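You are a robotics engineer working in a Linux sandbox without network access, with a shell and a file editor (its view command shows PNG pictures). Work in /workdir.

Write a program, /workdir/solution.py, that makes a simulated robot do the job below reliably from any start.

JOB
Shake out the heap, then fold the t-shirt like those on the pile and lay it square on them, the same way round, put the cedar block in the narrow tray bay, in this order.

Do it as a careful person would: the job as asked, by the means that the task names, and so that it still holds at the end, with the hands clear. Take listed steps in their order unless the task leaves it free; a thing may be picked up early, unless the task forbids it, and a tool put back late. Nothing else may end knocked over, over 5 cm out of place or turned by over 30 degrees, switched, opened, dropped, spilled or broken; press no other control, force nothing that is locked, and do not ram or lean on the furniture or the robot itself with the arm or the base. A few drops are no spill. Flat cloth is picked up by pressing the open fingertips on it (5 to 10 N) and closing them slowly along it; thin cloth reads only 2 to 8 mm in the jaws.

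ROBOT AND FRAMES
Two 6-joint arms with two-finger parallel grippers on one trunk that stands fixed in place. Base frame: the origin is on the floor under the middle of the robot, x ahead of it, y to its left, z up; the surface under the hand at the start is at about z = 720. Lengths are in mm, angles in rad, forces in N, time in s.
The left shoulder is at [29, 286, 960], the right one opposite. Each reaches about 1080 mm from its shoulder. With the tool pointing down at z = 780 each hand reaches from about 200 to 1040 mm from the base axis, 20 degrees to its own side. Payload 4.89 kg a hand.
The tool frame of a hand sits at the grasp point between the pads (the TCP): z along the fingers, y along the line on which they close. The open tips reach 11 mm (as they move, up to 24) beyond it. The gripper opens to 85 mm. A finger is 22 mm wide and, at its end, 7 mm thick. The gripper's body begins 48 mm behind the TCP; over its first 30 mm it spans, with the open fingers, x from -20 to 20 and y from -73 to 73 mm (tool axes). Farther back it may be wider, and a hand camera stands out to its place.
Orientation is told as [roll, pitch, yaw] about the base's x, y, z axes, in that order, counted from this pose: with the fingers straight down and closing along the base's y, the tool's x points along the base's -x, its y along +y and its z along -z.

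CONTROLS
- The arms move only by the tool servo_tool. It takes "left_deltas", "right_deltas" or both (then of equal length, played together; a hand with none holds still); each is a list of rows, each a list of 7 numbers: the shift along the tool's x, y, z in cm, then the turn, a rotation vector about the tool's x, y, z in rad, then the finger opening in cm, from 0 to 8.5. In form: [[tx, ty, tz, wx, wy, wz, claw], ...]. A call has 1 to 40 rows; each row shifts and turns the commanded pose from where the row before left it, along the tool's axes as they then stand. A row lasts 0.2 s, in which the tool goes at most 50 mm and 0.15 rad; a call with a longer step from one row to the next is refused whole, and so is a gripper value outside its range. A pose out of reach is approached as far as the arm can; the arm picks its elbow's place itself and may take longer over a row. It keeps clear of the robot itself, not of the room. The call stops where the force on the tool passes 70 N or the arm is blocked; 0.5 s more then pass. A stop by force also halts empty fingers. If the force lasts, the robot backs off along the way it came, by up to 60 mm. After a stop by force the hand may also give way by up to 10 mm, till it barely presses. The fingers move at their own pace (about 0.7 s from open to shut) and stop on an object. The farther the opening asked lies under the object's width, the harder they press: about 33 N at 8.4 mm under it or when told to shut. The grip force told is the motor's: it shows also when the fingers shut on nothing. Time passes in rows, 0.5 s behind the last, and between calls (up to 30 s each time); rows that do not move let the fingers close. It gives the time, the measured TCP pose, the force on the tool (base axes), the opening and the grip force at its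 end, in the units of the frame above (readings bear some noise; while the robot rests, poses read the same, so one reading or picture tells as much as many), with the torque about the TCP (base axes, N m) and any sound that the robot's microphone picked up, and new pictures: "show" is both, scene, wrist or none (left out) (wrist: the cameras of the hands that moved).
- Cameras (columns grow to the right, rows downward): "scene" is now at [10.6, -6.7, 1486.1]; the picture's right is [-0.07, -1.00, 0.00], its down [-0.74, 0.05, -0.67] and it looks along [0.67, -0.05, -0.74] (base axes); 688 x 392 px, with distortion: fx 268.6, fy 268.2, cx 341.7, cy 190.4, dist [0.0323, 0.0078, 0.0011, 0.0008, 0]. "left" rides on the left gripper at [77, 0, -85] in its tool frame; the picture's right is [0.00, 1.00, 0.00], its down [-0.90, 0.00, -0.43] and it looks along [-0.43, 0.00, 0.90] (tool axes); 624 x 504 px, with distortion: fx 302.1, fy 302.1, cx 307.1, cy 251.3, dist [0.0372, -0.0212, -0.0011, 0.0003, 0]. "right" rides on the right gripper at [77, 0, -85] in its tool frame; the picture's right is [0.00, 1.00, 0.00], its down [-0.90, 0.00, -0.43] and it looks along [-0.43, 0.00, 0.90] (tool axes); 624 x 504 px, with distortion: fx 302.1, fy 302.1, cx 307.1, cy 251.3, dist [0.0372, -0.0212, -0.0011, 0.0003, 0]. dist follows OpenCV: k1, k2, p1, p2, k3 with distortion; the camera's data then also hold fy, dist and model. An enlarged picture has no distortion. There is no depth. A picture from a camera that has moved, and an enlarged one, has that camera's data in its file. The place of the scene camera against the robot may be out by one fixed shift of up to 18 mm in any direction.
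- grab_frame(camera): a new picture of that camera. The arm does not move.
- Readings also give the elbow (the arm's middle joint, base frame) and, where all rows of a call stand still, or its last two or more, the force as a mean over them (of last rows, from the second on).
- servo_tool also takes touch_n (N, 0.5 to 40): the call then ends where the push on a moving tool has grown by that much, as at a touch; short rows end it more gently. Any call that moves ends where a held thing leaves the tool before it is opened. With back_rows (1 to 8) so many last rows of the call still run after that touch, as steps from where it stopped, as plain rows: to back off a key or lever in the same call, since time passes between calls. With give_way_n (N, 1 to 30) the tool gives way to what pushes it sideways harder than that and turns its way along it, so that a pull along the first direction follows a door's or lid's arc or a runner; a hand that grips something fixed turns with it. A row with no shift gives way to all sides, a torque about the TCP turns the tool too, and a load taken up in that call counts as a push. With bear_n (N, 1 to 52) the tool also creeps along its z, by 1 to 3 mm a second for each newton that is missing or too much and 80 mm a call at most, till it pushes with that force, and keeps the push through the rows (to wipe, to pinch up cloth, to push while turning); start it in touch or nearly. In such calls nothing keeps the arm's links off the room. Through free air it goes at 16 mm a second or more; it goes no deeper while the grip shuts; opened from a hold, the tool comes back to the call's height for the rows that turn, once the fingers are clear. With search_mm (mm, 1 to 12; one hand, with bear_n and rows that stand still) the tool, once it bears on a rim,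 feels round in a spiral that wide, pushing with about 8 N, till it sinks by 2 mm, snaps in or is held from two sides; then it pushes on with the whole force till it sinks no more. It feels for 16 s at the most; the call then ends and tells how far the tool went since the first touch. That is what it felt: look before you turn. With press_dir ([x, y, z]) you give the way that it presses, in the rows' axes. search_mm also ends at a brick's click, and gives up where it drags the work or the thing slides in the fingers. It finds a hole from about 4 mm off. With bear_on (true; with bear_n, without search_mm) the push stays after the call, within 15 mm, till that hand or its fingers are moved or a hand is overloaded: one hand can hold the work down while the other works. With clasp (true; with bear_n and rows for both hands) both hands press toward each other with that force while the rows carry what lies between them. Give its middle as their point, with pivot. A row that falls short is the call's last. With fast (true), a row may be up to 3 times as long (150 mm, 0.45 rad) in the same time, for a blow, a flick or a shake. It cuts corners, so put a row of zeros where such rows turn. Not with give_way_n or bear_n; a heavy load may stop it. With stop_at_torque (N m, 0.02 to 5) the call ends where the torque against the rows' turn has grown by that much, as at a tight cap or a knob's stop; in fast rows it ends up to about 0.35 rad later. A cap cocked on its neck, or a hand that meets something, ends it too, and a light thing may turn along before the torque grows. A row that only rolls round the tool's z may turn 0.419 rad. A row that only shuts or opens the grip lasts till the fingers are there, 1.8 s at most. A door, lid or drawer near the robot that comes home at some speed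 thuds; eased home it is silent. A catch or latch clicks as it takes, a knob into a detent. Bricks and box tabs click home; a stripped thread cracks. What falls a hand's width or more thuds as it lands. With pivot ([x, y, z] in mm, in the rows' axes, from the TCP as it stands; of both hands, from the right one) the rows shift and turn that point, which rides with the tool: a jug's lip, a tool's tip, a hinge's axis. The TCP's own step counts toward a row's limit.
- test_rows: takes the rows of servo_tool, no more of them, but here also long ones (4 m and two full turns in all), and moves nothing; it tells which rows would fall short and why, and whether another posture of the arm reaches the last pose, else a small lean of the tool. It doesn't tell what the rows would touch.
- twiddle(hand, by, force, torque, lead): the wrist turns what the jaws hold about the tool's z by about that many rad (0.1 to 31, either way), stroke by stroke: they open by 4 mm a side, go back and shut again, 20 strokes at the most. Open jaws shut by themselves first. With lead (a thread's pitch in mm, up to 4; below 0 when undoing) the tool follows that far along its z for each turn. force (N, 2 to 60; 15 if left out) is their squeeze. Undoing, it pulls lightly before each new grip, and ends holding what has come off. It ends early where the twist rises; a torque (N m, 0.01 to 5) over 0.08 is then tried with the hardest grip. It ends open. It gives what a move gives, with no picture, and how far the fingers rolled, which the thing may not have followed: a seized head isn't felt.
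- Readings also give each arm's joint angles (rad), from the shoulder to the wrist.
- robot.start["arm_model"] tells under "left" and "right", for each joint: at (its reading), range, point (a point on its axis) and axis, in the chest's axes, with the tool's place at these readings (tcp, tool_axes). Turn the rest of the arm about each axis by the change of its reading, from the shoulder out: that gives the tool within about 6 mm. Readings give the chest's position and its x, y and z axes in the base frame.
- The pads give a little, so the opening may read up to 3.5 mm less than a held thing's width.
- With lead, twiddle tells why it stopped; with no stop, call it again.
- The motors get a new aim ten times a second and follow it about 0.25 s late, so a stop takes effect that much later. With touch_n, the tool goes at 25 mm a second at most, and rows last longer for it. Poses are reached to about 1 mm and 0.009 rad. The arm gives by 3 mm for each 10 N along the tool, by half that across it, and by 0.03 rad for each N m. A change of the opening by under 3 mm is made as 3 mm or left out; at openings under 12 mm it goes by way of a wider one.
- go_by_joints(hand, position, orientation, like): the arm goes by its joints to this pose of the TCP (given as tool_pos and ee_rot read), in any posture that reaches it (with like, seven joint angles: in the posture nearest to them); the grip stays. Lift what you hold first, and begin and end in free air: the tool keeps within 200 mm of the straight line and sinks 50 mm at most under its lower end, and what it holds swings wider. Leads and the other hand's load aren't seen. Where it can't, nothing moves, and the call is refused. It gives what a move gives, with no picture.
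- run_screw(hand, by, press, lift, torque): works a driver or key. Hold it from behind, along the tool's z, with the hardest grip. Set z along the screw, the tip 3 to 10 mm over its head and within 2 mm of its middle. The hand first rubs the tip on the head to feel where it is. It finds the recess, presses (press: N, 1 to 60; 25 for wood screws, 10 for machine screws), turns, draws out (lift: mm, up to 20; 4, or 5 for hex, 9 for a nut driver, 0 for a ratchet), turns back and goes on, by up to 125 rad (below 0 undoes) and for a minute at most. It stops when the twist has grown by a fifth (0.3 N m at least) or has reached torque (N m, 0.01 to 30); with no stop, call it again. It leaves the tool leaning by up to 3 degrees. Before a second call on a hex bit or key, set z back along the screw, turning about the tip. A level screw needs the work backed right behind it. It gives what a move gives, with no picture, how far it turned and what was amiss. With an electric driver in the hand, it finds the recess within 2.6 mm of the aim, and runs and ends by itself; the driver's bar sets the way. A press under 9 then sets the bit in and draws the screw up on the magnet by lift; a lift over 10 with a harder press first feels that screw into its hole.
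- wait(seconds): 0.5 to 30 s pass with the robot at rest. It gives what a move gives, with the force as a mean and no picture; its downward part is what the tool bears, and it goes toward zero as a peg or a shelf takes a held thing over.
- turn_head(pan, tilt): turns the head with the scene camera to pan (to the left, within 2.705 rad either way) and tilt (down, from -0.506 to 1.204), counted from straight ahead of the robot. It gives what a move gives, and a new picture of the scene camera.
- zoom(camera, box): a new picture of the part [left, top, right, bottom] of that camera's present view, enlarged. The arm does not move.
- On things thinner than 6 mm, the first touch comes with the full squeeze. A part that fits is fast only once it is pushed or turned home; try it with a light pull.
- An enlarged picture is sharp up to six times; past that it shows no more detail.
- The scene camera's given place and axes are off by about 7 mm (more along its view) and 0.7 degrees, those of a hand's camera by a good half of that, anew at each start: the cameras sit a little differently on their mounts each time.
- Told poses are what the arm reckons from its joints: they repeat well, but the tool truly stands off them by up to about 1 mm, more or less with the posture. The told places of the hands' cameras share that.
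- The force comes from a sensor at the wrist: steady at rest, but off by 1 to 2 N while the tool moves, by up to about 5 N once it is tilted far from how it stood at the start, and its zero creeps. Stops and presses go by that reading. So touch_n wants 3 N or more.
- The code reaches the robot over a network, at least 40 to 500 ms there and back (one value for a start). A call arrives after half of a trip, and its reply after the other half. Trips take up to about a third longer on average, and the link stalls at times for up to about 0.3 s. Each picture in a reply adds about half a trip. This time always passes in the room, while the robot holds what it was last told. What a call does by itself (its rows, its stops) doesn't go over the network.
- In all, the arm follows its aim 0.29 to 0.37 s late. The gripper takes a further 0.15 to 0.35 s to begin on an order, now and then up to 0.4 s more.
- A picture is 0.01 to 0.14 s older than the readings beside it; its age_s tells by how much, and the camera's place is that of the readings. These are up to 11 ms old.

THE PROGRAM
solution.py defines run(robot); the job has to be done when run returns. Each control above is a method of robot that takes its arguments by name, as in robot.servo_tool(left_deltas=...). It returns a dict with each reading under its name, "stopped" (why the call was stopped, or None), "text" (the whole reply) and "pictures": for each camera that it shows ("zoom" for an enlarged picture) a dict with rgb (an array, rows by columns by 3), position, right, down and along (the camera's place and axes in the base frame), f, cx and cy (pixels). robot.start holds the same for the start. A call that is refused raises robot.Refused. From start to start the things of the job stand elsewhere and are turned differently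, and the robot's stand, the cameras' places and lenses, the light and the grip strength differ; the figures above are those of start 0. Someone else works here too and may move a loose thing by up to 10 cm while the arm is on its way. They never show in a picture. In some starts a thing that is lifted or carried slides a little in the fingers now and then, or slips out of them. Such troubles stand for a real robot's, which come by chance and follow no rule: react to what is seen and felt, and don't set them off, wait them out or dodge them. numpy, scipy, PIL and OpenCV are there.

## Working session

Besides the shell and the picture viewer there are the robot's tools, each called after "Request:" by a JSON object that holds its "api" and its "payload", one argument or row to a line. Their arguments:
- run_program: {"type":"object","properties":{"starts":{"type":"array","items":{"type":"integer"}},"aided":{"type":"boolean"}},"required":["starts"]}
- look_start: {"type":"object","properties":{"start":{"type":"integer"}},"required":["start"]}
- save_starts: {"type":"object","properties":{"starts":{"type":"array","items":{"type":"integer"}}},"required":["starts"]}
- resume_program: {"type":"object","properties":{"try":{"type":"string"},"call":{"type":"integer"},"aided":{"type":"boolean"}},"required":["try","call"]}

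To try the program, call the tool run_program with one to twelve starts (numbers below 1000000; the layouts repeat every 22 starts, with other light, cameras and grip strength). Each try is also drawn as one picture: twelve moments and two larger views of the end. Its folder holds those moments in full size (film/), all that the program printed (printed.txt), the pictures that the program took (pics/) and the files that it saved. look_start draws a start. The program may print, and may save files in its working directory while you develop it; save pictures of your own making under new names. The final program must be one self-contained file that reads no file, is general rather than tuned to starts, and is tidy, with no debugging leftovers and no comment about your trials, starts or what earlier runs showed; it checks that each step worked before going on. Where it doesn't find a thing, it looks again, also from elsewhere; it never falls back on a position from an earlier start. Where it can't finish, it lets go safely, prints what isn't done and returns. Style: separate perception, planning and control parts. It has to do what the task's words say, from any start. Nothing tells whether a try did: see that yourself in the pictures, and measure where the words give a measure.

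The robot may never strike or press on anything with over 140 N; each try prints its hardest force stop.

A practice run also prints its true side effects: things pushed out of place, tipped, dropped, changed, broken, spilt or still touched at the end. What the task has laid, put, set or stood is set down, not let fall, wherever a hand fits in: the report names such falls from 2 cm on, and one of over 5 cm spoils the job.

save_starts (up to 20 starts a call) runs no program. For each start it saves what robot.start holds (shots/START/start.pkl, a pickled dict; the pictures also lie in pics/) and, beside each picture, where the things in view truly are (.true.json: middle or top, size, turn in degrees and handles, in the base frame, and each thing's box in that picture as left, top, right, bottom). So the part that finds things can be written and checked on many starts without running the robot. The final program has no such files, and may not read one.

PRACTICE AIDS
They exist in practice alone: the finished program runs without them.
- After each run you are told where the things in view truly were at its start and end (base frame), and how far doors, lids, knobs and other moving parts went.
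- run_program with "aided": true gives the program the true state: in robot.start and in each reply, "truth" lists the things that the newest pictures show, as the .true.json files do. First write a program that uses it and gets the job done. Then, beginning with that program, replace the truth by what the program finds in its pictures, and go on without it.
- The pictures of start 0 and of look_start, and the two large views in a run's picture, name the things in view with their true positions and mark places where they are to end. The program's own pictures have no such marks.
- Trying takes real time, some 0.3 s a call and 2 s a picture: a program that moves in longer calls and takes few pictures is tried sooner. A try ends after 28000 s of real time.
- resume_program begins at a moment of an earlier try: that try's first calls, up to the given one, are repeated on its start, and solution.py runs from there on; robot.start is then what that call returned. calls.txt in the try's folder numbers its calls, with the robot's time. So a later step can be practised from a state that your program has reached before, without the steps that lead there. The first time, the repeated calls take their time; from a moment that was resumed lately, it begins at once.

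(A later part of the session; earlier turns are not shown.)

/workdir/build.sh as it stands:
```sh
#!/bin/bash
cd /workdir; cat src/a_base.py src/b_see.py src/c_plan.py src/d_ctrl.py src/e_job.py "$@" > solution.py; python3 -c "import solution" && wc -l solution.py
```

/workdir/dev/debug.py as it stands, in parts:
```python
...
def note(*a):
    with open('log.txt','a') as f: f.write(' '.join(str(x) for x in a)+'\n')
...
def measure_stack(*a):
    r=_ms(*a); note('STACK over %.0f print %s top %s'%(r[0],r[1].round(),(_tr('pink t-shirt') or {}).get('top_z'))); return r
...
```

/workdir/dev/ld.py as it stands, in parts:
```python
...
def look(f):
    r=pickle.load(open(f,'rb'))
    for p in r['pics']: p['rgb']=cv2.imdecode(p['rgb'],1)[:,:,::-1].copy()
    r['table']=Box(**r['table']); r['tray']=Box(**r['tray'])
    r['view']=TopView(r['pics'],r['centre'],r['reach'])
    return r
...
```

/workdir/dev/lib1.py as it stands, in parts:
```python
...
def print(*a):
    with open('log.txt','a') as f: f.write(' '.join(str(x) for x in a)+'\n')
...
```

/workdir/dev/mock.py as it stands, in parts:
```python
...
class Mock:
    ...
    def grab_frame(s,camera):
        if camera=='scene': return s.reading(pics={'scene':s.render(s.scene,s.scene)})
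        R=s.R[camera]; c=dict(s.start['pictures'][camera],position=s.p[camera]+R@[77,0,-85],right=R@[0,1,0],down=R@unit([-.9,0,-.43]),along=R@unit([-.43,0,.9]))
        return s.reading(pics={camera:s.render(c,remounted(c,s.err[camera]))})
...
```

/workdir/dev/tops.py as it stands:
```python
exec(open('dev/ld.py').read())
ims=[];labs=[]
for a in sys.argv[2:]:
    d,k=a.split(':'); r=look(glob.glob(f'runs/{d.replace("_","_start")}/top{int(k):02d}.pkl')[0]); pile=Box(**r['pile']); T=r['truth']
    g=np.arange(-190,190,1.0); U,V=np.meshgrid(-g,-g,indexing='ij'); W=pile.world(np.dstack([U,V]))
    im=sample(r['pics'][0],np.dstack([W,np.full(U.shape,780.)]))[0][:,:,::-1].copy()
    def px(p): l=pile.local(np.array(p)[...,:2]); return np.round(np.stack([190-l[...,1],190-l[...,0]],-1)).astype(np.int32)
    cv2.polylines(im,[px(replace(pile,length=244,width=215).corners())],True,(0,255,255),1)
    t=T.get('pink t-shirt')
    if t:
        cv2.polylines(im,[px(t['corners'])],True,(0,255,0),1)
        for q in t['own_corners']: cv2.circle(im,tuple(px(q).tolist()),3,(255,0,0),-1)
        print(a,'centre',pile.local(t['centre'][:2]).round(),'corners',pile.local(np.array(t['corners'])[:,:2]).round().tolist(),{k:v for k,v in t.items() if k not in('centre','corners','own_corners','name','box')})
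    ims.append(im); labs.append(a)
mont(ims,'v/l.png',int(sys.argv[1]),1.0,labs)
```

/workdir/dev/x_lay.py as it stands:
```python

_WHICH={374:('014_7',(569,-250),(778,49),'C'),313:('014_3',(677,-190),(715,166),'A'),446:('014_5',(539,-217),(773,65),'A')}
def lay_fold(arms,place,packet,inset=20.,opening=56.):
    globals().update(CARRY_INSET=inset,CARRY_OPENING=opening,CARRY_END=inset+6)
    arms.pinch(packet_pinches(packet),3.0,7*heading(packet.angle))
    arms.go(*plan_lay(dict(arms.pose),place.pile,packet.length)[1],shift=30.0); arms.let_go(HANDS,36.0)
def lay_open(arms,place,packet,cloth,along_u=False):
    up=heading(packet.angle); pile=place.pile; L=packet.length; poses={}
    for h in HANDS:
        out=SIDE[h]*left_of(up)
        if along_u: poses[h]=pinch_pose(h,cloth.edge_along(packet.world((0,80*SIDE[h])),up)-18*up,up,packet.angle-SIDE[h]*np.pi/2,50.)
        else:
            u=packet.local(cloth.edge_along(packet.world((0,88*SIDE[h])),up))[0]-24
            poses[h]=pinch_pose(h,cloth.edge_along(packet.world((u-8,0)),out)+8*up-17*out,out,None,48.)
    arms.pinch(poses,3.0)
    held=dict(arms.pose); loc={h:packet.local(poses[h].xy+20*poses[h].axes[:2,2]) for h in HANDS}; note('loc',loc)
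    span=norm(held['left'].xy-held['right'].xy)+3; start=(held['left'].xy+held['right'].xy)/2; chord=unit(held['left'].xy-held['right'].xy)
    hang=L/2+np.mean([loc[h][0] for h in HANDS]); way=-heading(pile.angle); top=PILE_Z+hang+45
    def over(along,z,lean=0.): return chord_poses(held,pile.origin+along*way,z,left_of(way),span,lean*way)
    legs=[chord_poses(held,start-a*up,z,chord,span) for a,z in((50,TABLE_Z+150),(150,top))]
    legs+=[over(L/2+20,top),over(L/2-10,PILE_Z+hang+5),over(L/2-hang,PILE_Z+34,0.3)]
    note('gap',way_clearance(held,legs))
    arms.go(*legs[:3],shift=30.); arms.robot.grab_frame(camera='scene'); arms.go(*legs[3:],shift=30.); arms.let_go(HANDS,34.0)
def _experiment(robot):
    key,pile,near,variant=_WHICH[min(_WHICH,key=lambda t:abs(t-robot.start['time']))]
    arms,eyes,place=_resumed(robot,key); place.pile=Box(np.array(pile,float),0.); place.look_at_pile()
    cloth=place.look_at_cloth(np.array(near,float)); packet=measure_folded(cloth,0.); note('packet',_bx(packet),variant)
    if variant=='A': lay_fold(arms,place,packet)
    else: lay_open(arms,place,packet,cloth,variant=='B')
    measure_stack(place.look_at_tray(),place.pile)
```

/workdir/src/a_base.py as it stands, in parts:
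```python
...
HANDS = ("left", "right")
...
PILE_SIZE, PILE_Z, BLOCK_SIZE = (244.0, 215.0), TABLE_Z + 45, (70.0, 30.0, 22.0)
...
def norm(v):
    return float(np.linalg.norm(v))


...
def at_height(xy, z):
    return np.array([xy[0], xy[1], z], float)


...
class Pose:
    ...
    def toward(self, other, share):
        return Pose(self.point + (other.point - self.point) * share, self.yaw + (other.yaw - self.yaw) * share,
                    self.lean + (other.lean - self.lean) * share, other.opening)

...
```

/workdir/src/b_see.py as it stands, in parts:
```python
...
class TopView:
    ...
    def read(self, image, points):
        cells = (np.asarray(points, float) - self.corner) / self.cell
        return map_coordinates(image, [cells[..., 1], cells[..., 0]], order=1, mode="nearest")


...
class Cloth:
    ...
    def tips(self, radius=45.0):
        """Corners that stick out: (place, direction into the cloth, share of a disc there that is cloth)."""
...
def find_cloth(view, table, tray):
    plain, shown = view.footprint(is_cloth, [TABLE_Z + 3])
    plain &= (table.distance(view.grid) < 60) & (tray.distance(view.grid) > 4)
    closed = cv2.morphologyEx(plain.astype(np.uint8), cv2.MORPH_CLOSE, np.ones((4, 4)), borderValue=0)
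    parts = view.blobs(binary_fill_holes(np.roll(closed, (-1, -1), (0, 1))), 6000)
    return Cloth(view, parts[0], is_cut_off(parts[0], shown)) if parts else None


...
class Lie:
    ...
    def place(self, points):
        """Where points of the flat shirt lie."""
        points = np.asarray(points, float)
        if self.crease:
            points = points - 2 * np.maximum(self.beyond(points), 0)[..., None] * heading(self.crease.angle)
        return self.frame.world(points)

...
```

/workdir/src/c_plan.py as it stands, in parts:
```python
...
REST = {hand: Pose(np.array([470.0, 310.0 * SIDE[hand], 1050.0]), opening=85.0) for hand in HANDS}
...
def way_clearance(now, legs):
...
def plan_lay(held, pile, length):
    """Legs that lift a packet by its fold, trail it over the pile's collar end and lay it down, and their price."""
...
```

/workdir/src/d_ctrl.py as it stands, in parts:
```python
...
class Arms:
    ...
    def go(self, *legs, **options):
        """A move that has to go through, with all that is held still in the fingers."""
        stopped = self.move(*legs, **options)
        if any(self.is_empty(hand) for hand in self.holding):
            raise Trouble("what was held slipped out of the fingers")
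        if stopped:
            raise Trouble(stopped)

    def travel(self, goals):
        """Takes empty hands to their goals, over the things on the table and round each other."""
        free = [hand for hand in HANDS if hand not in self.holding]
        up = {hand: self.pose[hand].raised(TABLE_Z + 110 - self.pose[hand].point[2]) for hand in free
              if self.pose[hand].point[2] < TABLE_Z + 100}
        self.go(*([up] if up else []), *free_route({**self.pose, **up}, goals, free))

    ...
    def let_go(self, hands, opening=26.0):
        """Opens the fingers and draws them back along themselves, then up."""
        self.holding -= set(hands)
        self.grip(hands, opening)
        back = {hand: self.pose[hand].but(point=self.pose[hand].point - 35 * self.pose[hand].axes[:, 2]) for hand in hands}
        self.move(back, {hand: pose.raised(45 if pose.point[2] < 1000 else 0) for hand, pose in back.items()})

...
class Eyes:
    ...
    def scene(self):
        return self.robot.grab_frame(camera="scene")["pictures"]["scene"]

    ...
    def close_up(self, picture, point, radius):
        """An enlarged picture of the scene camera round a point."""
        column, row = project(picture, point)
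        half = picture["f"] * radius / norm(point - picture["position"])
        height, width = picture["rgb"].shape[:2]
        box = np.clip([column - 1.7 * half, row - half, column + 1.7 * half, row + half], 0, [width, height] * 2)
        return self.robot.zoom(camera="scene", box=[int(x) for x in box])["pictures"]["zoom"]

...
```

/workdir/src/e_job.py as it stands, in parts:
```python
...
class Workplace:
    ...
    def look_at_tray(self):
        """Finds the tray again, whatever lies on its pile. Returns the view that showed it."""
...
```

View /workdir/v/a.png

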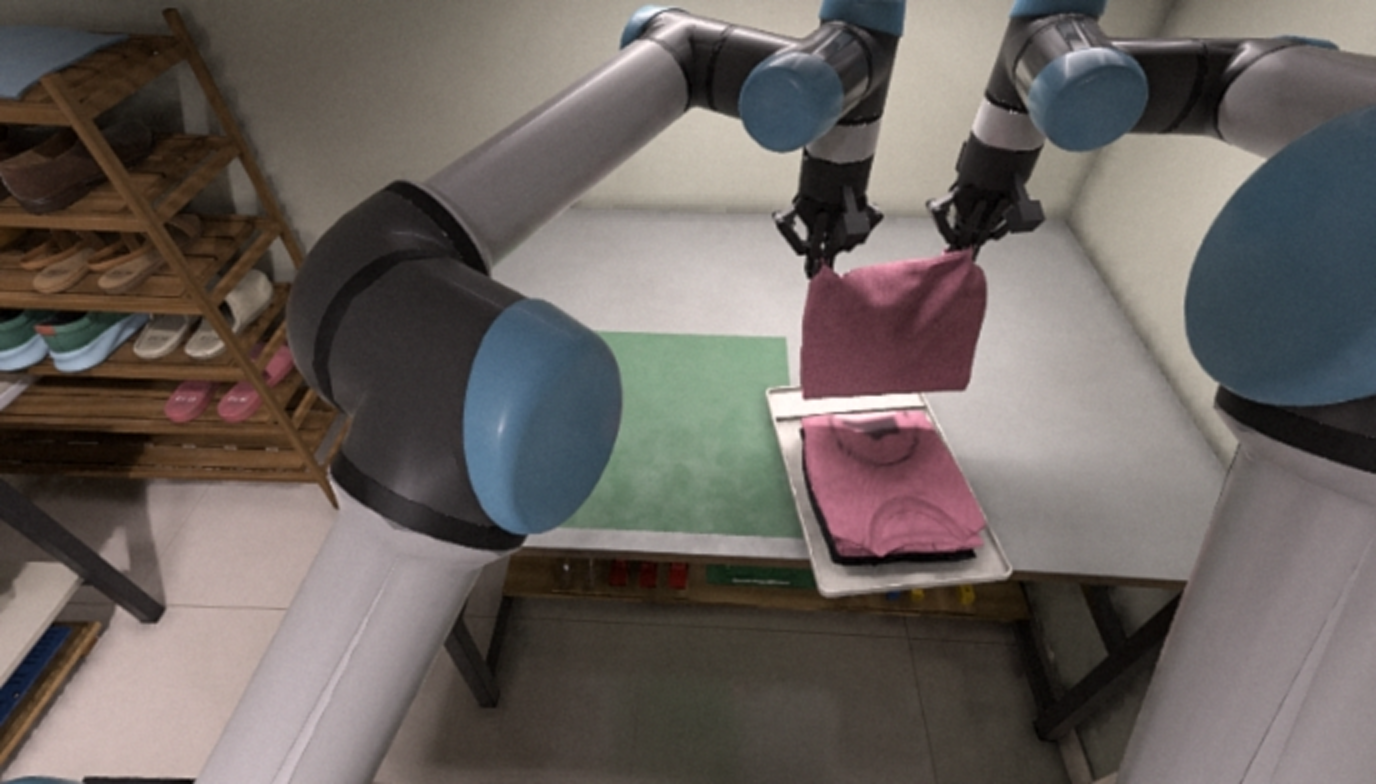

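```bash
cd /workdir; python3 - <<'EOF'
s=open('dev/x_lay.py').read()
s=s.replace("""    legs+=[over(L/2+20,top),over(L/2-10,PILE_Z+hang+5),over(L/2-hang,PILE_Z+34,0.3)]
    note('gap',way_clearance(held,legs))
    arms.go(*legs[:3],shift=30.); arms.robot.grab_frame(camera='scene'); arms.go(*legs[3:],shift=30.); arms.let_go(HANDS,34.0)
""","""    legs+=[over(L/2+70,top),over(L/2+60,PILE_Z+hang-45),over(L/2-40,PILE_Z+110),over(L/2-hang+60,PILE_Z+55,0.2),over(L/2-hang,PILE_Z+34,0.3)]
    note('gap',way_clearance(held,legs))
    arms.go(*legs[:3],shift=30.)
    for leg in legs[3:]:
        arms.go(leg,shift=30.); snap(arms,place)
    arms.let_go(HANDS,34.0)
""")
s=s.replace("def lay_fold(","def snap(arms,place): place.eyes.close_up(place.eyes.scene(),at_height(place.pile.origin,820),230)\ndef lay_fold(")
s=s.replace("    measure_stack(place.look_at_tray()","    arms.travel({'left':REST['left']}); measure_stack(place.look_at_tray()")
open('dev/x_lay.py','w').write(s)
EOF
./build.sh dev/debug.py dev/state.py dev/x_lay.py
```

```text
1920 solution.py
```

Request:
{"api": "resume_program", "payload": {
  "try": "014_start7",
  "call": 152,
  "aided": true
}}

```text
start 7: the program ran to its end; ended at 415 s after 26 calls; force stops 0; side effects: ts tray was pushed out of place; picture: runs/016_start7/film.png
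truly, at the start (base frame, mm): pink t-shirt middle [873.0, -202.0, 755.0], its own corners (two of the hem, then the upper outer ends) [[793.0, -195.0, 722.0], [869.0, -179.0, 721.0], [886.0, -301.0, 721.0], [815.0, -127.0, 723.0]], the middle of its top edge [964.0, -257.0, 722.0], 17% lying open; cedar block middle [538.0, 309.0, 731.0], turned -67.0 degrees; narrow tray bay top [537.0, -489.0, 724.0], turned -93.0 degrees; folded pink t-shirt middle [706.0, -494.0, 755.0], turned -92.0 degrees; white clothes tray middle [681.0, -496.0, 728.0], turned -93.0 degrees; folded black t-shirt middle [712.0, -501.0, 734.0], turned -94.0 degrees
truly, at the end (base frame, mm): pink t-shirt middle [526.0, -260.0, 780.0], its own corners (two of the hem, then the upper outer ends) [[499.0, -346.0, 838.0], [409.0, -214.0, 774.0], [497.0, -263.0, 771.0], [561.0, -262.0, 776.0]], the middle of its top edge [505.0, -280.0, 801.0], 26% lying open; cedar block middle [538.0, 309.0, 731.0], turned -67.0 degrees; narrow tray bay top [716.0, -223.0, 724.0], turned 99.0 degrees; folded pink t-shirt middle [528.0, -258.0, 755.0], turned 100.0 degrees; folded black t-shirt middle [518.0, -261.0, 734.0], turned 98.0 degrees; white clothes tray middle [575.0, -246.0, 728.0], turned 99.0 degrees
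```

```bash
cd /workdir; cat > dev/xshow.sh <<'EOF'
#!/bin/bash
# last resumed run: log, zooms and top view -> v/l.png
cd /workdir; D=$(ls runs | tail -1); R=${D/_start/_}; cut -c1-200 runs/$D/log.txt | grep -v "top1"; python3 dev/tops.py 1 $R:1 | cut -c1-300; cp v/l.png v/top_$R.png
python3 - <<PY
import cv2,glob,sys,numpy as np
ims=[cv2.imread(f) for f in sorted(glob.glob('runs/$D/pics/*zoom*.png'))]+[cv2.imread('v/l.png')]
ims=[cv2.resize(i,(int(i.shape[1]*380/i.shape[0]),380)) for i in ims]
ims=[i[:,max(0,(i.shape[1]-480)//2):][:,:480] for i in ims]
ims=[np.pad(i,((0,0),(0,480-i.shape[1]),(0,0))) for i in ims]
while len(ims)%3 and len(ims)>3: ims.append(ims[0]*0)
cv2.imwrite('v/l.png',np.vstack([np.hstack(ims[k:k+3]) for k in range(0,len(ims),3)]))
PY
EOF
chmod +x dev/xshow.sh; dev/xshow.sh
```

```text
  tray [ 594. -243.] a-171 350x245 pile [ 569. -250.] a-170 233x208 [568.0, -251.0, 755.0]
  look1 c5 area 50  open 0.28 top 47
packet [778.  49.] a3 241x214 C
  pinch {'l': (5.6, [858.0, 145.0], 0.0), 'r': (7.6, [872.0, -36.0], 0.0)}
loc {'left': array([84., 92.]), 'right': array([ 90., -89.])}
gap 70.37547683394496
STACK over 24 print [14. 16.] top 838.0
end c26 t414 r406
016_7:1 centre [25.  2.] corners [[-83.0, -96.0], [144.0, -107.0], [118.0, 100.0], [-55.0, 120.0]] {'top_z': 838.0, 'lies_open': 0.26, 'neck': [505.0, -280.0, 801.0]}
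```

View /workdir/v/l.png

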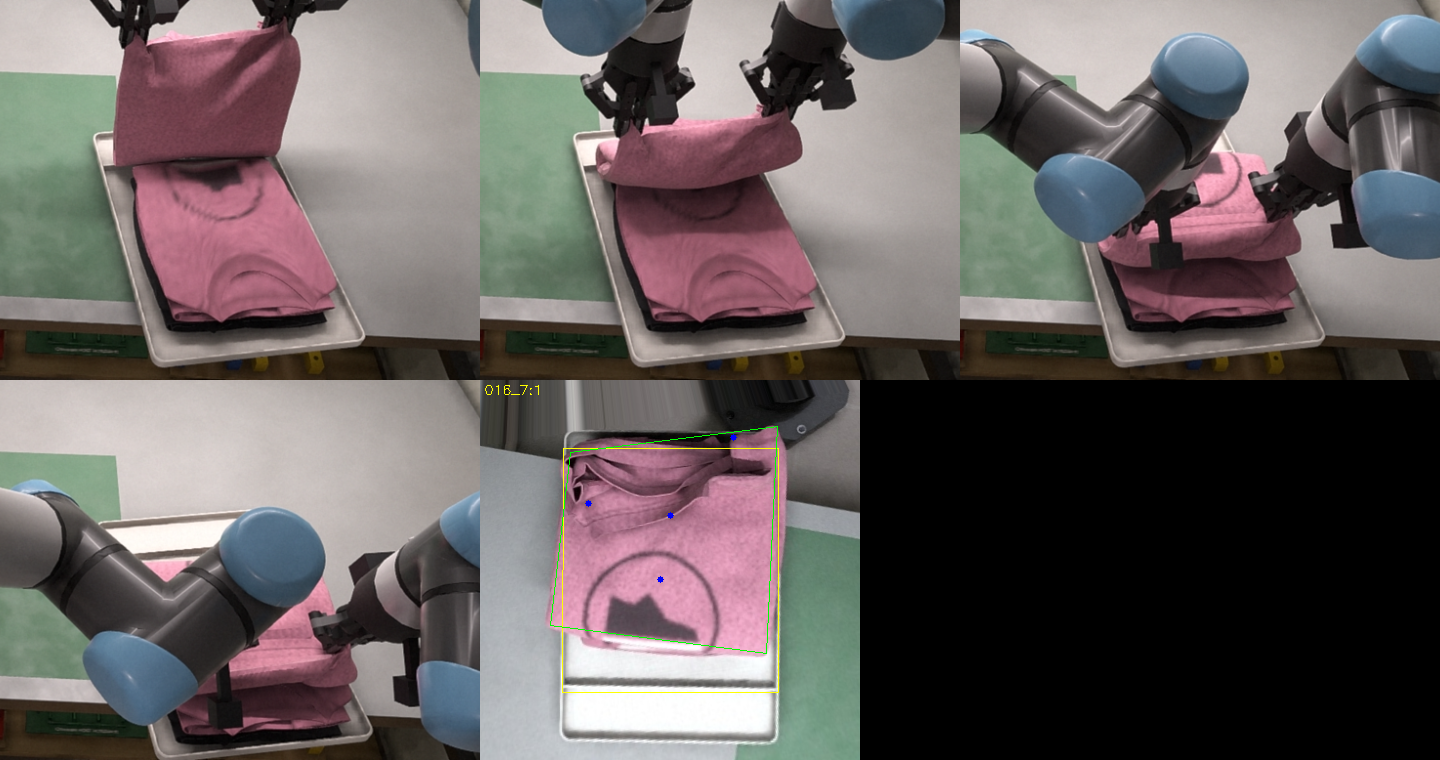

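```bash
cd /workdir; python3 - <<'EOF'
s=open('dev/x_lay.py').read()
s=s.replace("(778,49),'C')","(778,49),'A')")
s=s.replace("""    arms.go(*plan_lay(dict(arms.pose),place.pile,packet.length)[1],shift=30.0); arms.let_go(HANDS,36.0)
""","""    legs=plan_lay(dict(arms.pose),place.pile,packet.length)[1]
    arms.go(*legs[:3],shift=30.0); snap(arms,place)
    mid={h:legs[3][h].toward(legs[4][h],0.35) for h in HANDS}
    arms.go(legs[3],mid,shift=30.0); snap(arms,place)
    arms.go(legs[4],shift=30.0); arms.let_go(HANDS,36.0)
""")
open('dev/x_lay.py','w').write(s)
EOF
./build.sh dev/debug.py dev/state.py dev/x_lay.py
```

```text
1924 solution.py
```

Request:
{"api": "resume_program", "payload": {
  "try": "014_start7",
  "call": 152,
  "aided": true
}}

```text
start 7: the program ran to its end; ended at 413 s after 20 calls; force stops 0; side effects: ts tray was pushed out of place; picture: runs/017_start7/film.png
truly, at the start (base frame, mm): pink t-shirt middle [873.0, -202.0, 755.0], its own corners (two of the hem, then the upper outer ends) [[793.0, -195.0, 722.0], [869.0, -179.0, 721.0], [886.0, -301.0, 721.0], [815.0, -127.0, 723.0]], the middle of its top edge [964.0, -257.0, 722.0], 17% lying open; cedar block middle [538.0, 309.0, 731.0], turned -67.0 degrees; narrow tray bay top [537.0, -489.0, 724.0], turned -93.0 degrees; folded pink t-shirt middle [706.0, -494.0, 755.0], turned -92.0 degrees; white clothes tray middle [681.0, -496.0, 728.0], turned -93.0 degrees; folded black t-shirt middle [712.0, -501.0, 734.0], turned -94.0 degrees
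truly, at the end (base frame, mm): pink t-shirt middle [572.0, -247.0, 779.0], its own corners (two of the hem, then the upper outer ends) [[521.0, -365.0, 771.0], [474.0, -172.0, 770.0], [505.0, -258.0, 773.0], [579.0, -235.0, 777.0]], the middle of its top edge [450.0, -295.0, 758.0], 30% lying open; cedar block middle [538.0, 309.0, 731.0], turned -67.0 degrees; narrow tray bay top [734.0, -220.0, 724.0], turned 99.0 degrees; folded pink t-shirt middle [568.0, -251.0, 755.0], turned 100.0 degrees; folded black t-shirt middle [558.0, -254.0, 734.0], turned 99.0 degrees; white clothes tray middle [593.0, -243.0, 728.0], turned 99.0 degrees
```

```bash
cd /workdir; dev/xshow.sh
```

```text
  tray [ 594. -243.] a-171 350x245 pile [ 569. -250.] a-170 233x208 [568.0, -251.0, 755.0]
  look1 c5 area 50  open 0.28 top 47
packet [778.  49.] a3 241x215 A
  pinch {'l': (6.4, [674.0, 122.0], 0.0), 'r': (7.6, [681.0, -33.0], 0.0)}
STACK over 15 print [15.  1.] top 803.0
end c20 t412 r205
017_7:1 centre [-4. -2.] corners [[-103.0, -100.0], [112.0, -99.0], [117.0, 108.0], [-104.0, 103.0]] {'top_z': 803.0, 'lies_open': 0.3, 'neck': [450.0, -295.0, 758.0]}
```

View /workdir/v/l.png

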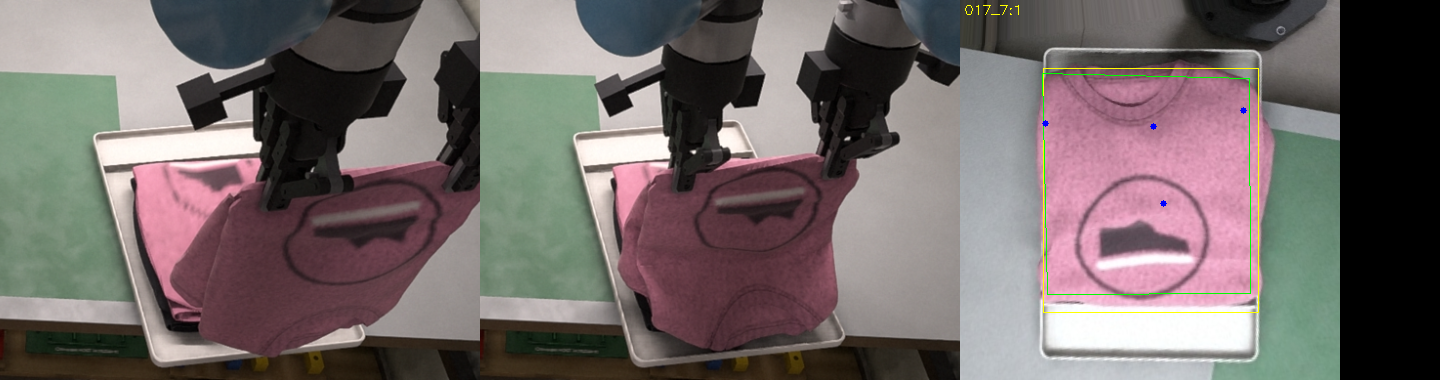

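```bash
cd /workdir; python3 dev/seq.py 6 380 270 014_20:3,4,5,6,7,8,9,10,11,12,13,14 014_17:3,4,5,6,7,8 014_5:3,4,5,6,7,8
```

```text
(no output)
```

View /workdir/v/l.png

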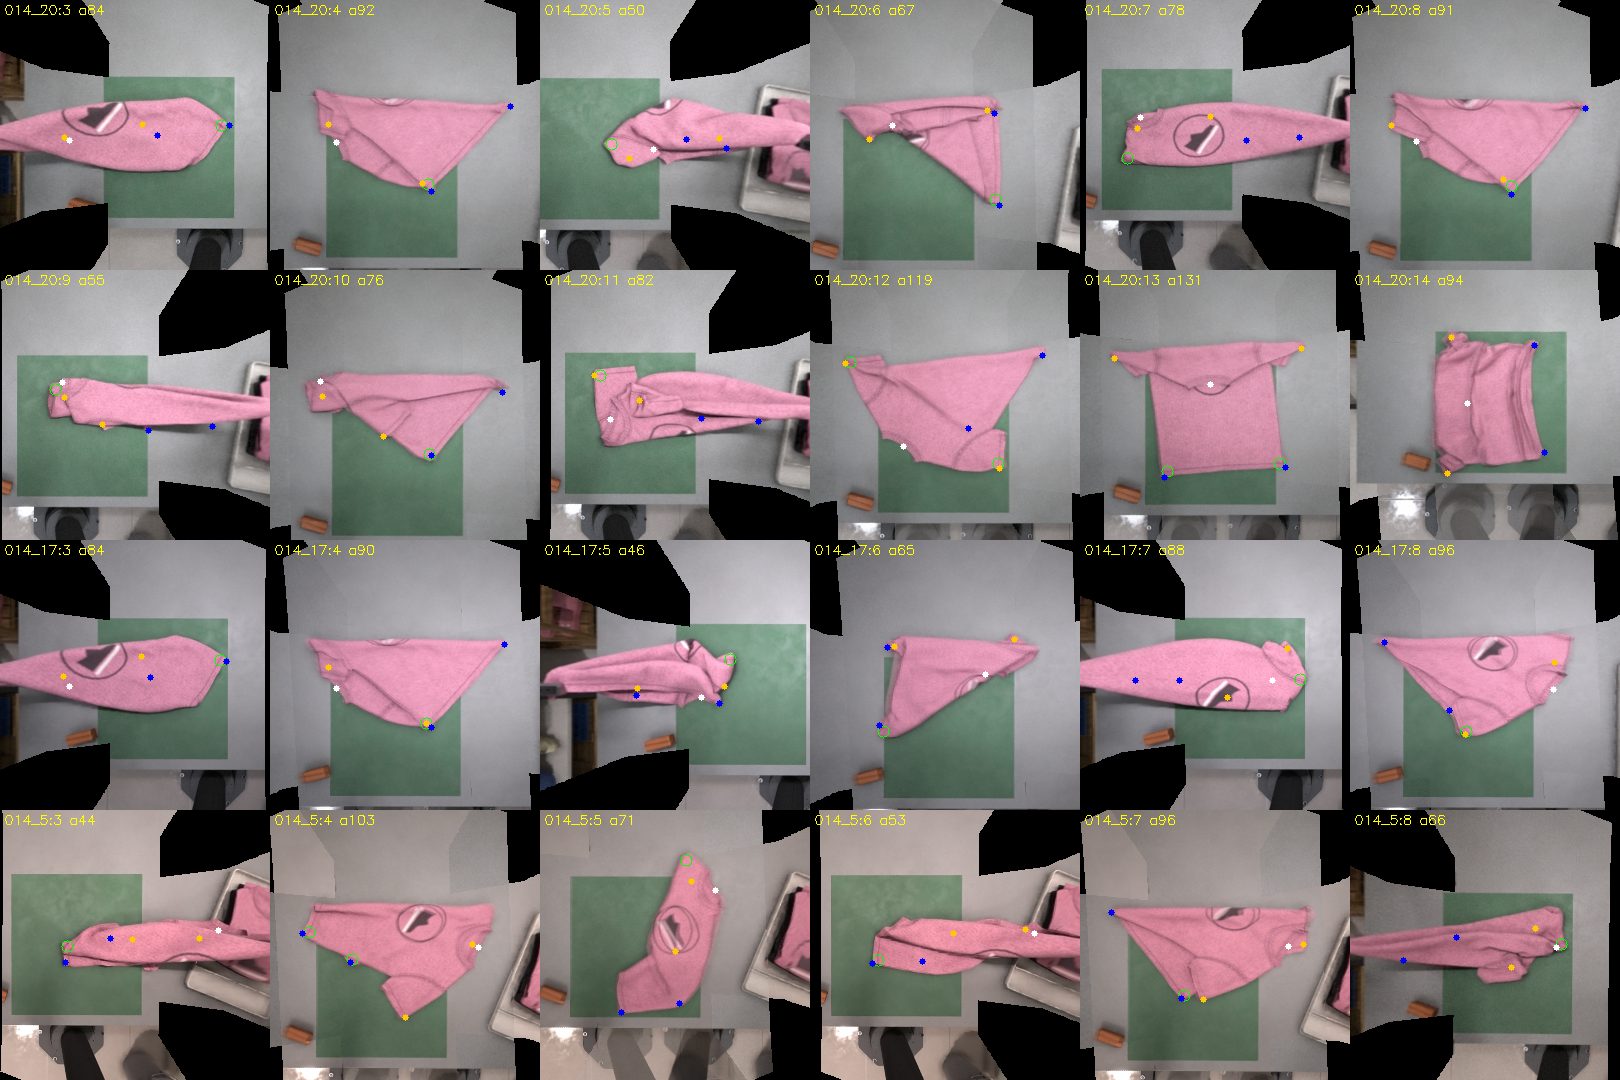

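```bash
cd /workdir; cat > dev/t_x.py <<'EOF'
exec(open('dev/ld.py').read())
r=look('runs/014_start20/look14.pkl'); c=find_cloth(r['view'],r['table'],r['tray'])
print(r['released'],[(t[0].round(),round(t[2],2)) for t in c.tips()],r['truth']['own_corners'])
EOF
python3 dev/t_x.py; grep -B8 -A3 "look14" runs/014_start20/log.txt | cut -c1-200; awk '$1>=160 && $1<=170' runs/014_start20/moves.txt | cut -c1-200
for s in 0 1 3 5 7 15; do k=$(grep -A1 change_hands runs/014_start$s/log.txt | grep -oE "look[0-9]+" | head -1 | sed 's/look//'); python3 - <<EOF
exec(open('dev/ld.py').read())
r=look('runs/014_start$s/look%02d.pkl'%$k); c=find_cloth(r['view'],r['table'],r['tray'])
print($s,[(np.array(q[:2])-x).round().tolist() for x in r['released'] for q in r['truth']['own_corners'][:2] if norm(q[:2]-x)<150],[round(min(norm(t[0]-x) for t in c.tips())) for x in r['released']])
EOF
done
```

```text
[array([848.66907085, -19.53680279]), array([494.80113304, -20.22581676])] [(array([546., -68.]), 0.32), (array([486., 212.]), 0.27), (array([572., 232.]), 0.42), (array([881., 187.]), 0.28), (array([852., -45.]), 0.23)] [[848.0, -44.0, 751.0], [546.0, -71.0, 730.0], [487.0, 202.0, 725.0], [870.0, 191.0, 721.0]]
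  flat 0.695 [1017.   69.] 188 print False
  creased 0.067 [116.  -0.] 179
> take_pair c149 t342 r2794
  pinch {'l': (2.7, [583.0, 172.0], 0.0), 'r': (2.7, [605.0, -143.0], 0.0)}
> lay_by_hem c152 t349 r2809
  span 353
  print toward False
> change_hands c158 t357 r2860
  look14 c164 area 94  open 0.52 top 45
spreading goes on after: the hem's corners were lost from sight
> put_down c164 t370 r2922
this attempt at the shirt ends: the shirt could not be spread flat
160 t364.9 n1 L[844, -26, 756] F[-1.1, -3.2, -0.3] o25.7 g0 R[491, -27, 755] F[0.0, 0.4, -0.8] o25.7 g0 
161 t366.2 n2 L[835, -43, 830] F[-1.1, -2.9, -0.9] o25.7 g0 R[481, -43, 829] F[0.0, -0.4, -1.2] o25.7 g0 
162 t370.1 n16 L[655, 208, 1160] F[0.9, 0.5, 0.4] o85.0 g0 R[676, -42, 1160] F[-0.5, 0.8, -0.1] o84.6 g0 
165 t372.4 n1 L[656, 208, 1160] F[0.2, 0.5, 0.6] o26.1 g0 
166 t373.4 n2 L[656, 208, 1195] F[-0.1, 0.3, 0.7] o26.1 g0 
167 t375.1 n1 R[676, -42, 1160] F[-0.2, 0.4, 0.0] o26.1 g0 
168 t376.1 n2 R[675, -43, 1195] F[-0.4, 0.1, -0.3] o26.1 g0 
169 t377.0 n1 L[655, 208, 1195] F[0.2, 0.5, 0.5] o26.1 g0 
170 t378.1 n2 L[655, 208, 1230] F[0.2, -0.3, 0.7] o26.1 g0 
0 [[6.0, -32.0], [15.0, -41.0]] [30, 55]
1 [[8.0, -0.0], [18.0, 9.0]] [13, 7]
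3 [[14.0, -25.0], [29.0, -48.0]] [29, 58]
5 [[5.0, -15.0], [41.0, -26.0]] [21, 39]
7 [[-9.0, -13.0], [-2.0, 12.0]] [16, 18]
15 [[-24.0, -25.0], [5.0, -12.0]] [38, 21]
```

```bash
cd /workdir; awk '$1>=40 && $1<=56' runs/014_start15/moves.txt | cut -c1-230; grep -B6 -A2 "goes on" runs/014_start15/log.txt | cut -c1-160; grep -B3 -A8 "held thing" runs/014_start19/moves.txt | cut -c1-230; cat dev/mock.py | head -100; cat dev/mockhooks.py dev/mockall.sh
```

```text
40 t88.4 n1 L[696, 330, 1164] F[-0.2, -2.0, -1.2] o4.3 g4 R[641, -219, 1165] F[0.1, 1.1, 0.2] o3.2 g22 
41 t90.8 n8 L[697, 329, 1164] F[-0.1, -2.3, -1.0] o4.3 g4 R[641, -218, 1165] F[-0.3, 2.1, 0.2] o3.2 g22 
42 t94.7 n15 L[954, 304, 757] F[0.2, -1.6, 0.1] o4.1 g4 R[901, -243, 758] F[-0.5, 1.6, 1.1] o3.2 g22 
43 t96.4 n1 L[954, 305, 756] F[0.1, -0.1, 0.1] o26.1 g0 R[901, -244, 758] F[-0.5, -0.8, 0.1] o26.4 g0 
44 t97.8 n2 L[954, 304, 836] F[0.4, -0.1, -0.3] o26.1 g0 R[901, -244, 838] F[-0.5, -0.1, 0.4] o26.4 g0 
45 t100.8 n10 L[754, 168, 1160] F[0.3, 0.1, 0.0] o85.3 g0 R[763, -79, 1159] F[-0.6, -1.2, 0.4] o84.7 g0 
48 t107.2 n22 L[959, 308, 813] F[0.6, -0.5, -0.1] o36.5 g0 R[655, -73, 812] F[-0.6, 0.1, 0.2] o36.5 g0 
49 t109.1 n5 L[958, 308, 744] F[0.8, 0.5, 0.5] o36.5 g0 R[654, -72, 745] F[-1.4, -0.5, 8.1] o36.5 g0 
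50 t110.1 n1 L[958, 308, 744] F[-0.2, 0.3, 6.1] o36.8 g0 R[654, -72, 745] F[-1.1, -0.3, 7.5] o36.5 g0 
51 t116.0 n1 L[958, 308, 745] F[-1.2, 0.4, 8.7] o4.1 g22 R[654, -72, 746] F[0.7, -0.4, 8.6] o4.1 g4 
52 t120.0 n15 L[691, 298, 1164] F[0.2, -0.5, -1.0] o3.5 g22 R[645, -187, 1165] F[-0.6, 0.2, -0.3] o4.1 g4 
53 t122.5 n4 L[694, 329, 1163] F[0.2, -0.9, -2.1] o3.5 g22 R[641, -218, 1164] F[-0.5, -0.7, -0.1] o1.7 g2 stopped in row 4 (left hand): the force on the tool changed by as much as was asked; the c
54 t123.5 n1 L[693, 324, 1163] F[0.7, 0.2, -1.2] o3.5 g21 R[642, -214, 1164] F[-0.2, -0.4, 1.0] o0.0 g18 
55 t125.0 n1 R[642, -214, 1164] F[-0.3, 0.0, 1.0] o26.1 g0 
56 t126.2 n2 R[642, -214, 1200] F[-0.3, -0.9, 0.4] o26.1 g0 
  look4 c47 area 107  open 0.60 top 26
  flat 1.501 [906. 285.] 251 print False
  creased 0.092 [259. -23.] 139
> take_pair c47 t101 r793
  pinch {'l': (4.1, [958.0, 308.0], 0.08), 'r': (4.1, [654.0, -73.0], 0.0)}
> lay_away c51 t116 r884
spreading goes on after: what was held slipped out of the fingers
> put_down c54 t124 r976
  look5 c64 area 60  open 0.35 top 53
159 t370.7 n2 R[675, 208, 773] F[-0.6, -0.5, 0.3] o85.2 g0 
160 t372.9 n1 R[675, 207, 739] F[-0.3, 0.2, 0.6] o85.2 g0 
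161 t374.6 n1 R[675, 207, 740] F[-0.3, 0.3, 1.6] o70.1 g38 
162 t378.3 n21 R[632, -179, 768] F[0.1, 0.2, 0.5] o56.4 g0 stopped in row 15 (right hand): the held thing left the tool; the commanded pose is now th
163 t380.7 n9 R[632, -179, 746] F[-0.3, -0.2, -0.4] o56.4 g0 stopped in row 8 (right hand): the force on the tool changed by as much as was asked; the 
164 t382.2 n1 R[632, -179, 747] F[-0.1, 0.2, 1.4] o85.2 g0 
165 t383.4 n2 R[632, -179, 827] F[-0.4, -0.1, -0.5] o85.2 g0 
166 t386.1 n8 R[772, -356, 1075] F[-0.4, 0.3, -0.3] o85.2 g0 
168 t388.9 n6 L[330, 600, 1051] F[0.0, -0.4, 0.3] o85.2 g0 R[642, -174, 964] F[-0.1, -0.8, 0.2] o85.2 g0 
170 t391.4 n5 L[330, 600, 1050] F[0.4, 0.1, 0.8] o85.2 g0 R[639, -89, 845] F[0.2, 0.2, -0.3] o85.2 g0 
172 t393.1 n2 R[640, -89, 772] F[-0.8, -0.2, 0.3] o85.2 g0 
173 t395.2 n1 R[640, -89, 740] F[-0.2, 0.0, 0.3] o85.2 g0 
import sys,pickle,json,time,traceback
exec(''.join(open(f'src/{n}.py').read() for n in('a_base','b_see','c_plan','d_ctrl','e_job')))
class Mock:
    class Refused(Exception): pass
    def __init__(s,n):
        st=pickle.load(open(f'shots/{n}/start.pkl','rb')); T={t['name']:t for c in('scene','left','right') for t in json.load(open(f'shots/{n}/pics/000_{c}.true.json'))['things']}
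        s.start=st; v=TopView([st['pictures']['scene']],(600,0),1000,4.0)
        mat=find_mat(v); hp=find_heap_and_pile(v,mat); m=mat.facing(angle_of(hp[1]-mat.origin)+np.pi/2); s.mat=Box(m.origin,m.angle,390,360)
        bay=T['narrow tray bay']; a=np.radians(bay['yaw']+90); s.tray=Box(np.array(bay['top'][:2])+143*heading(a),a,*TRAY_SIZE)
        b=T['cedar block']; s.blk=Box(np.array(b['centre'][:2]),np.radians(b['yaw']),70,30); s.blkz=720
        s.pile=Box(s.tray.world((25,0)),a,244,215); s.cloth=[Box(np.array(T['pink t-shirt']['centre'][:2]),0.3,190,180).corners()]
        s.p={h:np.array(st[h+'_tool_pos'],float) for h in HANDS}; s.R={h:Rotation.from_euler('xyz',st[h+'_ee_rot']).as_matrix()@FINGERS_DOWN for h in HANDS}
        s.g={h:85. for h in HANDS}; s.t=0; s.taut=490; s.scene=dict(st['pictures']['scene']); s.warn={}; s.tag=''; s.carry=None; s.drag=None; s.tray0=s.tray
        rng=np.random.default_rng(n); s.err={h:rng.normal(0,1,6)*[3,3,3,.006,.006,.006] for h in HANDS}
    def reading(s,stopped=None,pics=None):
        r=dict(time=s.t,stopped=stopped,text='',pictures=pics or {})
        for h in HANDS:
            low=s.p[h][2]+22.5*s.R[h][2,2]-11*abs(s.R[h][2,0])
            r.update({h+'_tool_pos':s.p[h].tolist(),h+'_ee_rot':Rotation.from_matrix(s.R[h]@FINGERS_DOWN).as_euler('xyz').tolist(),h+'_opening':max(s.g[h],4.) if not(s.carry and s.carry[0]==h) else 68.,h+'_finger_force':20,h+'_ft_force':[0,0,max(0,(721.5-low)*3.3)]})
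        return r
    def flag(s,k,v): k=s.tag+':'+k; s.warn[k]=max(s.warn.get(k,-1e9),round(float(v),2))
    def servo_tool(s,left_deltas=None,right_deltas=None,fast=False,touch_n=None,**kw):
        D={h:d for h,d in(('left',left_deltas),('right',right_deltas)) if d}; n=len(next(iter(D.values()))); assert 1<=n<=40 and all(len(d)==n for d in D.values())
        for k in range(n):
            for h,d in D.items():
                r=np.array(d[k]); assert norm(r[:3])<=(15 if fast else 5) and norm(r[3:6])<=(.45 if fast else .15) and 0<=r[6]<=8.5,(s.tag,r)
                s.p[h]=s.p[h]+s.R[h]@r[:3]*10; s.R[h]=s.R[h]@Rotation.from_rotvec(r[3:6]).as_matrix(); s.g[h]=r[6]*10
                if h in GRAB and s.g[h]<66 and norm(s.p[h][:2]-s.blk.origin)<25 and s.p[h][2]<750 and not s.carry: s.carry=(h,s.R[h].T@(at_height(s.blk.origin,s.blkz)-s.p[h]),s.R[h].T@at_height(heading(s.blk.angle),0))
                if h=='right':
                    me=Frame(s.p[h][:2].copy(),angle_of(s.R[h][:2,1]))
                    if s.g[h]<3 and s.p[h][2]<755 and norm(me.origin-s.tray.world(TRAY_HOLD))<12 and not s.drag: s.drag=me
                    if s.drag and s.g[h]>5: s.drag=None
                    if s.drag:
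                        s.tray=s.tray.carried(s.drag,me); s.pile=s.pile.carried(s.drag,me); s.drag=me
                        if (v:=table_of(s.mat).distance(s.tray.corners()).max())>40: s.flag('overhang',v)
                        for q in s.cloth+[s.blk.corners()]:
                            if (v:=8-s.tray.distance(outline_points(q,10)).min())>0: s.flag('trayhit',v)
                if s.carry and s.carry[0]==h:
                    if s.g[h]>71: s.carry=None
                    else: q=s.p[h]+s.R[h]@s.carry[1]; s.blk=Box(q[:2],angle_of(s.R[h]@s.carry[2]),70,30); s.blkz=q[2]
            P={h:Pose.from_axes(s.p[h],s.R[h],s.g[h],bearing(h,s.p[h])) for h in HANDS}; s.t+=.2
            for h in D:
                if (v:=stretch(h,P[h].point,P[h].lean))>813: s.flag(h[0]+' reach',v)
                nrm=wrist_points(h,P[h].point,P[h].lean)[3]
                roll=np.arctan2(-(s.R[h][:,0]@nrm),s.R[h][:,1]@nrm)
                if abs(roll)>2.95: s.flag(h[0]+' roll',abs(roll))
                if (v:=abs(s.R[h][:,2]@nrm))>.93: s.flag(h[0]+' singular',v)
                c,rad=arm_spheres(h,P[h]); L=s.mat.local(c[:,:2])
                if (v:=(720-c[:,2]+rad)[table_of(s.mat).distance(c[:,:2])<20].max(initial=-99))>0: s.flag(h[0]+' table',v)
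                if (v:=(TABLE_Y[0]-L[:,1]+rad).max())>-5: s.flag(h[0]+' wall',v)
                if (v:=(L[:,0]+rad-TABLE_X[1]).max())>-15: s.flag(h[0]+' backwall',v)
                if (v:=np.minimum(L[:,0]+rad-215,c[:,2]+rad-1478).max())>-3 and (v:=5-shelf_gap(h,P[h].point,P[h].lean,s.mat))>0: s.flag(h[0]+' shelf',v)
                tip=s.p[h]+22*s.R[h][:,2]
                if tip[2]<745 and s.blk.distance(tip[:2])<22 and h not in GRAB: s.flag(h[0]+' block',22-s.blk.distance(tip[:2]))
                if tip[2]<740 and s.tray.distance(tip[:2])<22 and h not in GRAB and s.tag!='slide_tray': s.flag(h[0]+' tray',22-s.tray.distance(tip[:2]))
            if (v:=clearance(P))<0: s.flag('arms',-v)
            if touch_n and len(D)==2 and norm(s.p['left']-s.p['right'])>s.taut: return s.reading('touch')
            if touch_n and s.carry and s.blkz<(724.5 if s.tray.distance(s.blk.origin)<0 else 720.5): return s.reading('touch')
        s.t+=.8; return s.reading()
    def render(s,c,true):
        im=np.full(c['rgb'].shape,150,np.uint8)
        def poly(xy,z,col,t=0):
            q=outline_points(np.asarray(xy),10); q=np.c_[q,np.full(len(q),z)]; q=q[(q-true['position'])@true['along']>30]
            if len(q)<3: return
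            u=(np.clip(project(true,q),-3000,3000)*16).astype(np.int32)
            cv2.polylines(im,[u],True,col,t,cv2.LINE_AA,4) if t else cv2.fillPoly(im,[u],col,cv2.LINE_AA,4)
        poly(s.mat.corners(),720,(85,120,100)); poly(s.tray.corners(-2),736,(230,230,230),2); poly(s.tray.world(rectangle((-173,-114),(-120,120))),736,(230,230,230),2)
        poly(s.pile.corners(),757,(200,120,140)); poly(s.pile.world(rectangle((-100,-60),(-35,35))),757,(60,60,60))
        for z in np.arange(0,23,2): poly(s.blk.corners(),s.blkz+z,(150,90,60))
        for p in s.cloth: poly(p,723,(200,120,140))
        return dict(c,rgb=im)
    def grab_frame(s,camera):
        if camera=='scene': return s.reading(pics={'scene':s.render(s.scene,s.scene)})
        R=s.R[camera]; c=dict(s.start['pictures'][camera],position=s.p[camera]+R@[77,0,-85],right=R@[0,1,0],down=R@unit([-.9,0,-.43]),along=R@unit([-.43,0,.9]))
        return s.reading(pics={camera:s.render(c,remounted(c,s.err[camera]))})
    def turn_head(s,pan,tilt): return s.grab_frame('scene')
    def zoom(s,camera,box): return s.reading(pics={'zoom':s.scene})
    def wait(s,seconds): s.t+=seconds; return s.reading()
GRAB=set()
def hook(cls,name,before=None,after=None):
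    if not hasattr(cls,name): return
    f=getattr(cls,name)
    def g(self,*a,**k):
        old=M.tag; M.tag=name; SEQ.append(name[:9]); before and before(self,*a,**k); r=f(self,*a,**k); after and after(self,*a,**k); M.tag=old; return r
    setattr(cls,name,g)
def setc(*p): M.cloth=[x for x in p if x is not None]
exec(open('dev/mockhooks.py').read())
for n in map(int,sys.argv[1:]):
    M=Mock(n); SEQ=[]; GRAB.clear(); t0=time.time()
    try: run(M)
    except Exception: print(traceback.format_exc()[-250:])
    print(n,'t=%.0f cpu=%.0f'%(M.t,time.time()-t0),'last',SEQ[-1:],len(SEQ),M.warn,'blk',M.tray.local(M.blk.origin).round(),'tray',(M.tray.origin-M.tray0.origin).round(),flush=True)
def after_trail(s,hand,aside,z):
    w=SIDE[hand]*s.place.across; f=Frame(s.place.work.world((270,0)),angle_of(w))
    setc(f.world([(-150,40),(-100,90),(100,80),(250,0),(100,-80),(-120,-70),(-90,0)]))
def after_pair(s):
    L=Lie(Frame(s.place.work.world((-45,0)),s.place.work.angle),Frame(np.array([125.,0]),np.pi)); setc(*L.layers())
def after_toward(s,span):
    m=np.mean(s.released,axis=0); M.frame=Frame(m+455*s.place.ahead,s.place.work.angle); setc(M.frame.world(SHIRT)); M.sides=[]
def before_change(s,span):
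    f=Frame(choose_changing_place(s.place.work,s.place.table,s.place.tray,span)-15*s.place.across,angle_of(s.place.across)); setc(f.world(rectangle((0,260),(-168,168))))
def after_slide(s,frame,spots,shift): M.frame=Frame(M.frame.origin+shift,M.frame.angle); setc(M.frame.world(SHIRT))
def after_side(s,cloth,frame,side):
    M.sides.append(side)
    setc(*Lie(M.frame,Frame(np.array([230.,side*108]),side*np.pi/2)).layers()) if len(M.sides)%2 else setc(M.frame.world(rectangle((-10,462),(-108,108))))
def after_across(s,cloth,strip):
    top=np.mean([s.arms.pose[h].xy for h in HANDS],axis=0); setc(Frame(top,strip.angle).world(rectangle((-220,22),(-108,108))))
hook(Workplace,'calibrate',after=lambda s:print('   cal',[np.abs((s.eyes.errors[h]-M.err[h])*[1,1,1,500,500,500]).max().round(1) for h in HANDS],(s.mat.origin-M.mat.origin).round(1)) if len(sys.argv)<5 else 0)
for n in('look_at_pile','look_at_cloth'): hook(Workplace,n)
for n in('take_heap','take_tip','take_tail','take_pair','put_down'): hook(Spreader,n)
hook(Spreader,'trail',after=after_trail); hook(Spreader,'lay_away',lambda s:setattr(M,'taut',490),after_pair); hook(Spreader,'lay_by_hem',lambda s:setattr(M,'taut',312))
hook(Spreader,'lay_toward_robot',after=after_toward); hook(Spreader,'change_hands',before_change)
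hook(Folder,'slide',after=after_slide); hook(Folder,'fold_side',after=after_side); hook(Folder,'fold_across',after=after_across)

hook(Stacker,'slide_tray'); hook(Stacker,'return_tray')
def before_lay(s,packet):
    pr,legs=plan_lay(packet_pinches(packet),s.place.pile,packet.length)
    print('   packet',packet.origin.round(),round(np.degrees(packet.angle)),'pile',s.place.pile.origin.round(),round(np.degrees(wrap(s.place.pile.angle-np.pi))),'price',round(pr) if legs else pr,legs and [(round(float(distance_from(h,legs[-1][h].xy))),round(float(-leaned_to_reach(h,legs[-1][h]).lean@-heading(s.place.pile.angle)),2)) for h in HANDS])
hook(Stacker,'lay',before_lay,lambda s,*a:setc())
hook(TrayTrip,'plan')
for n in('find','carry_to_bay','pass_on'): hook(BlockMover,n)
hook(BlockMover,'take',lambda s,h,b:GRAB.add(h))
#!/bin/bash
cd /workdir
(timeout 560 python3 dev/mock.py 0 1 2 3 4 5 6 7 8 9 10 > /tmp/m1.txt 2>&1 &  timeout 560 python3 dev/mock.py 11 12 13 14 15 16 17 18 19 20 21 > /tmp/m2.txt 2>&1; wait); cat /tmp/m1.txt /tmp/m2.txt | cut -c1-300 | uniq | tail -80
```

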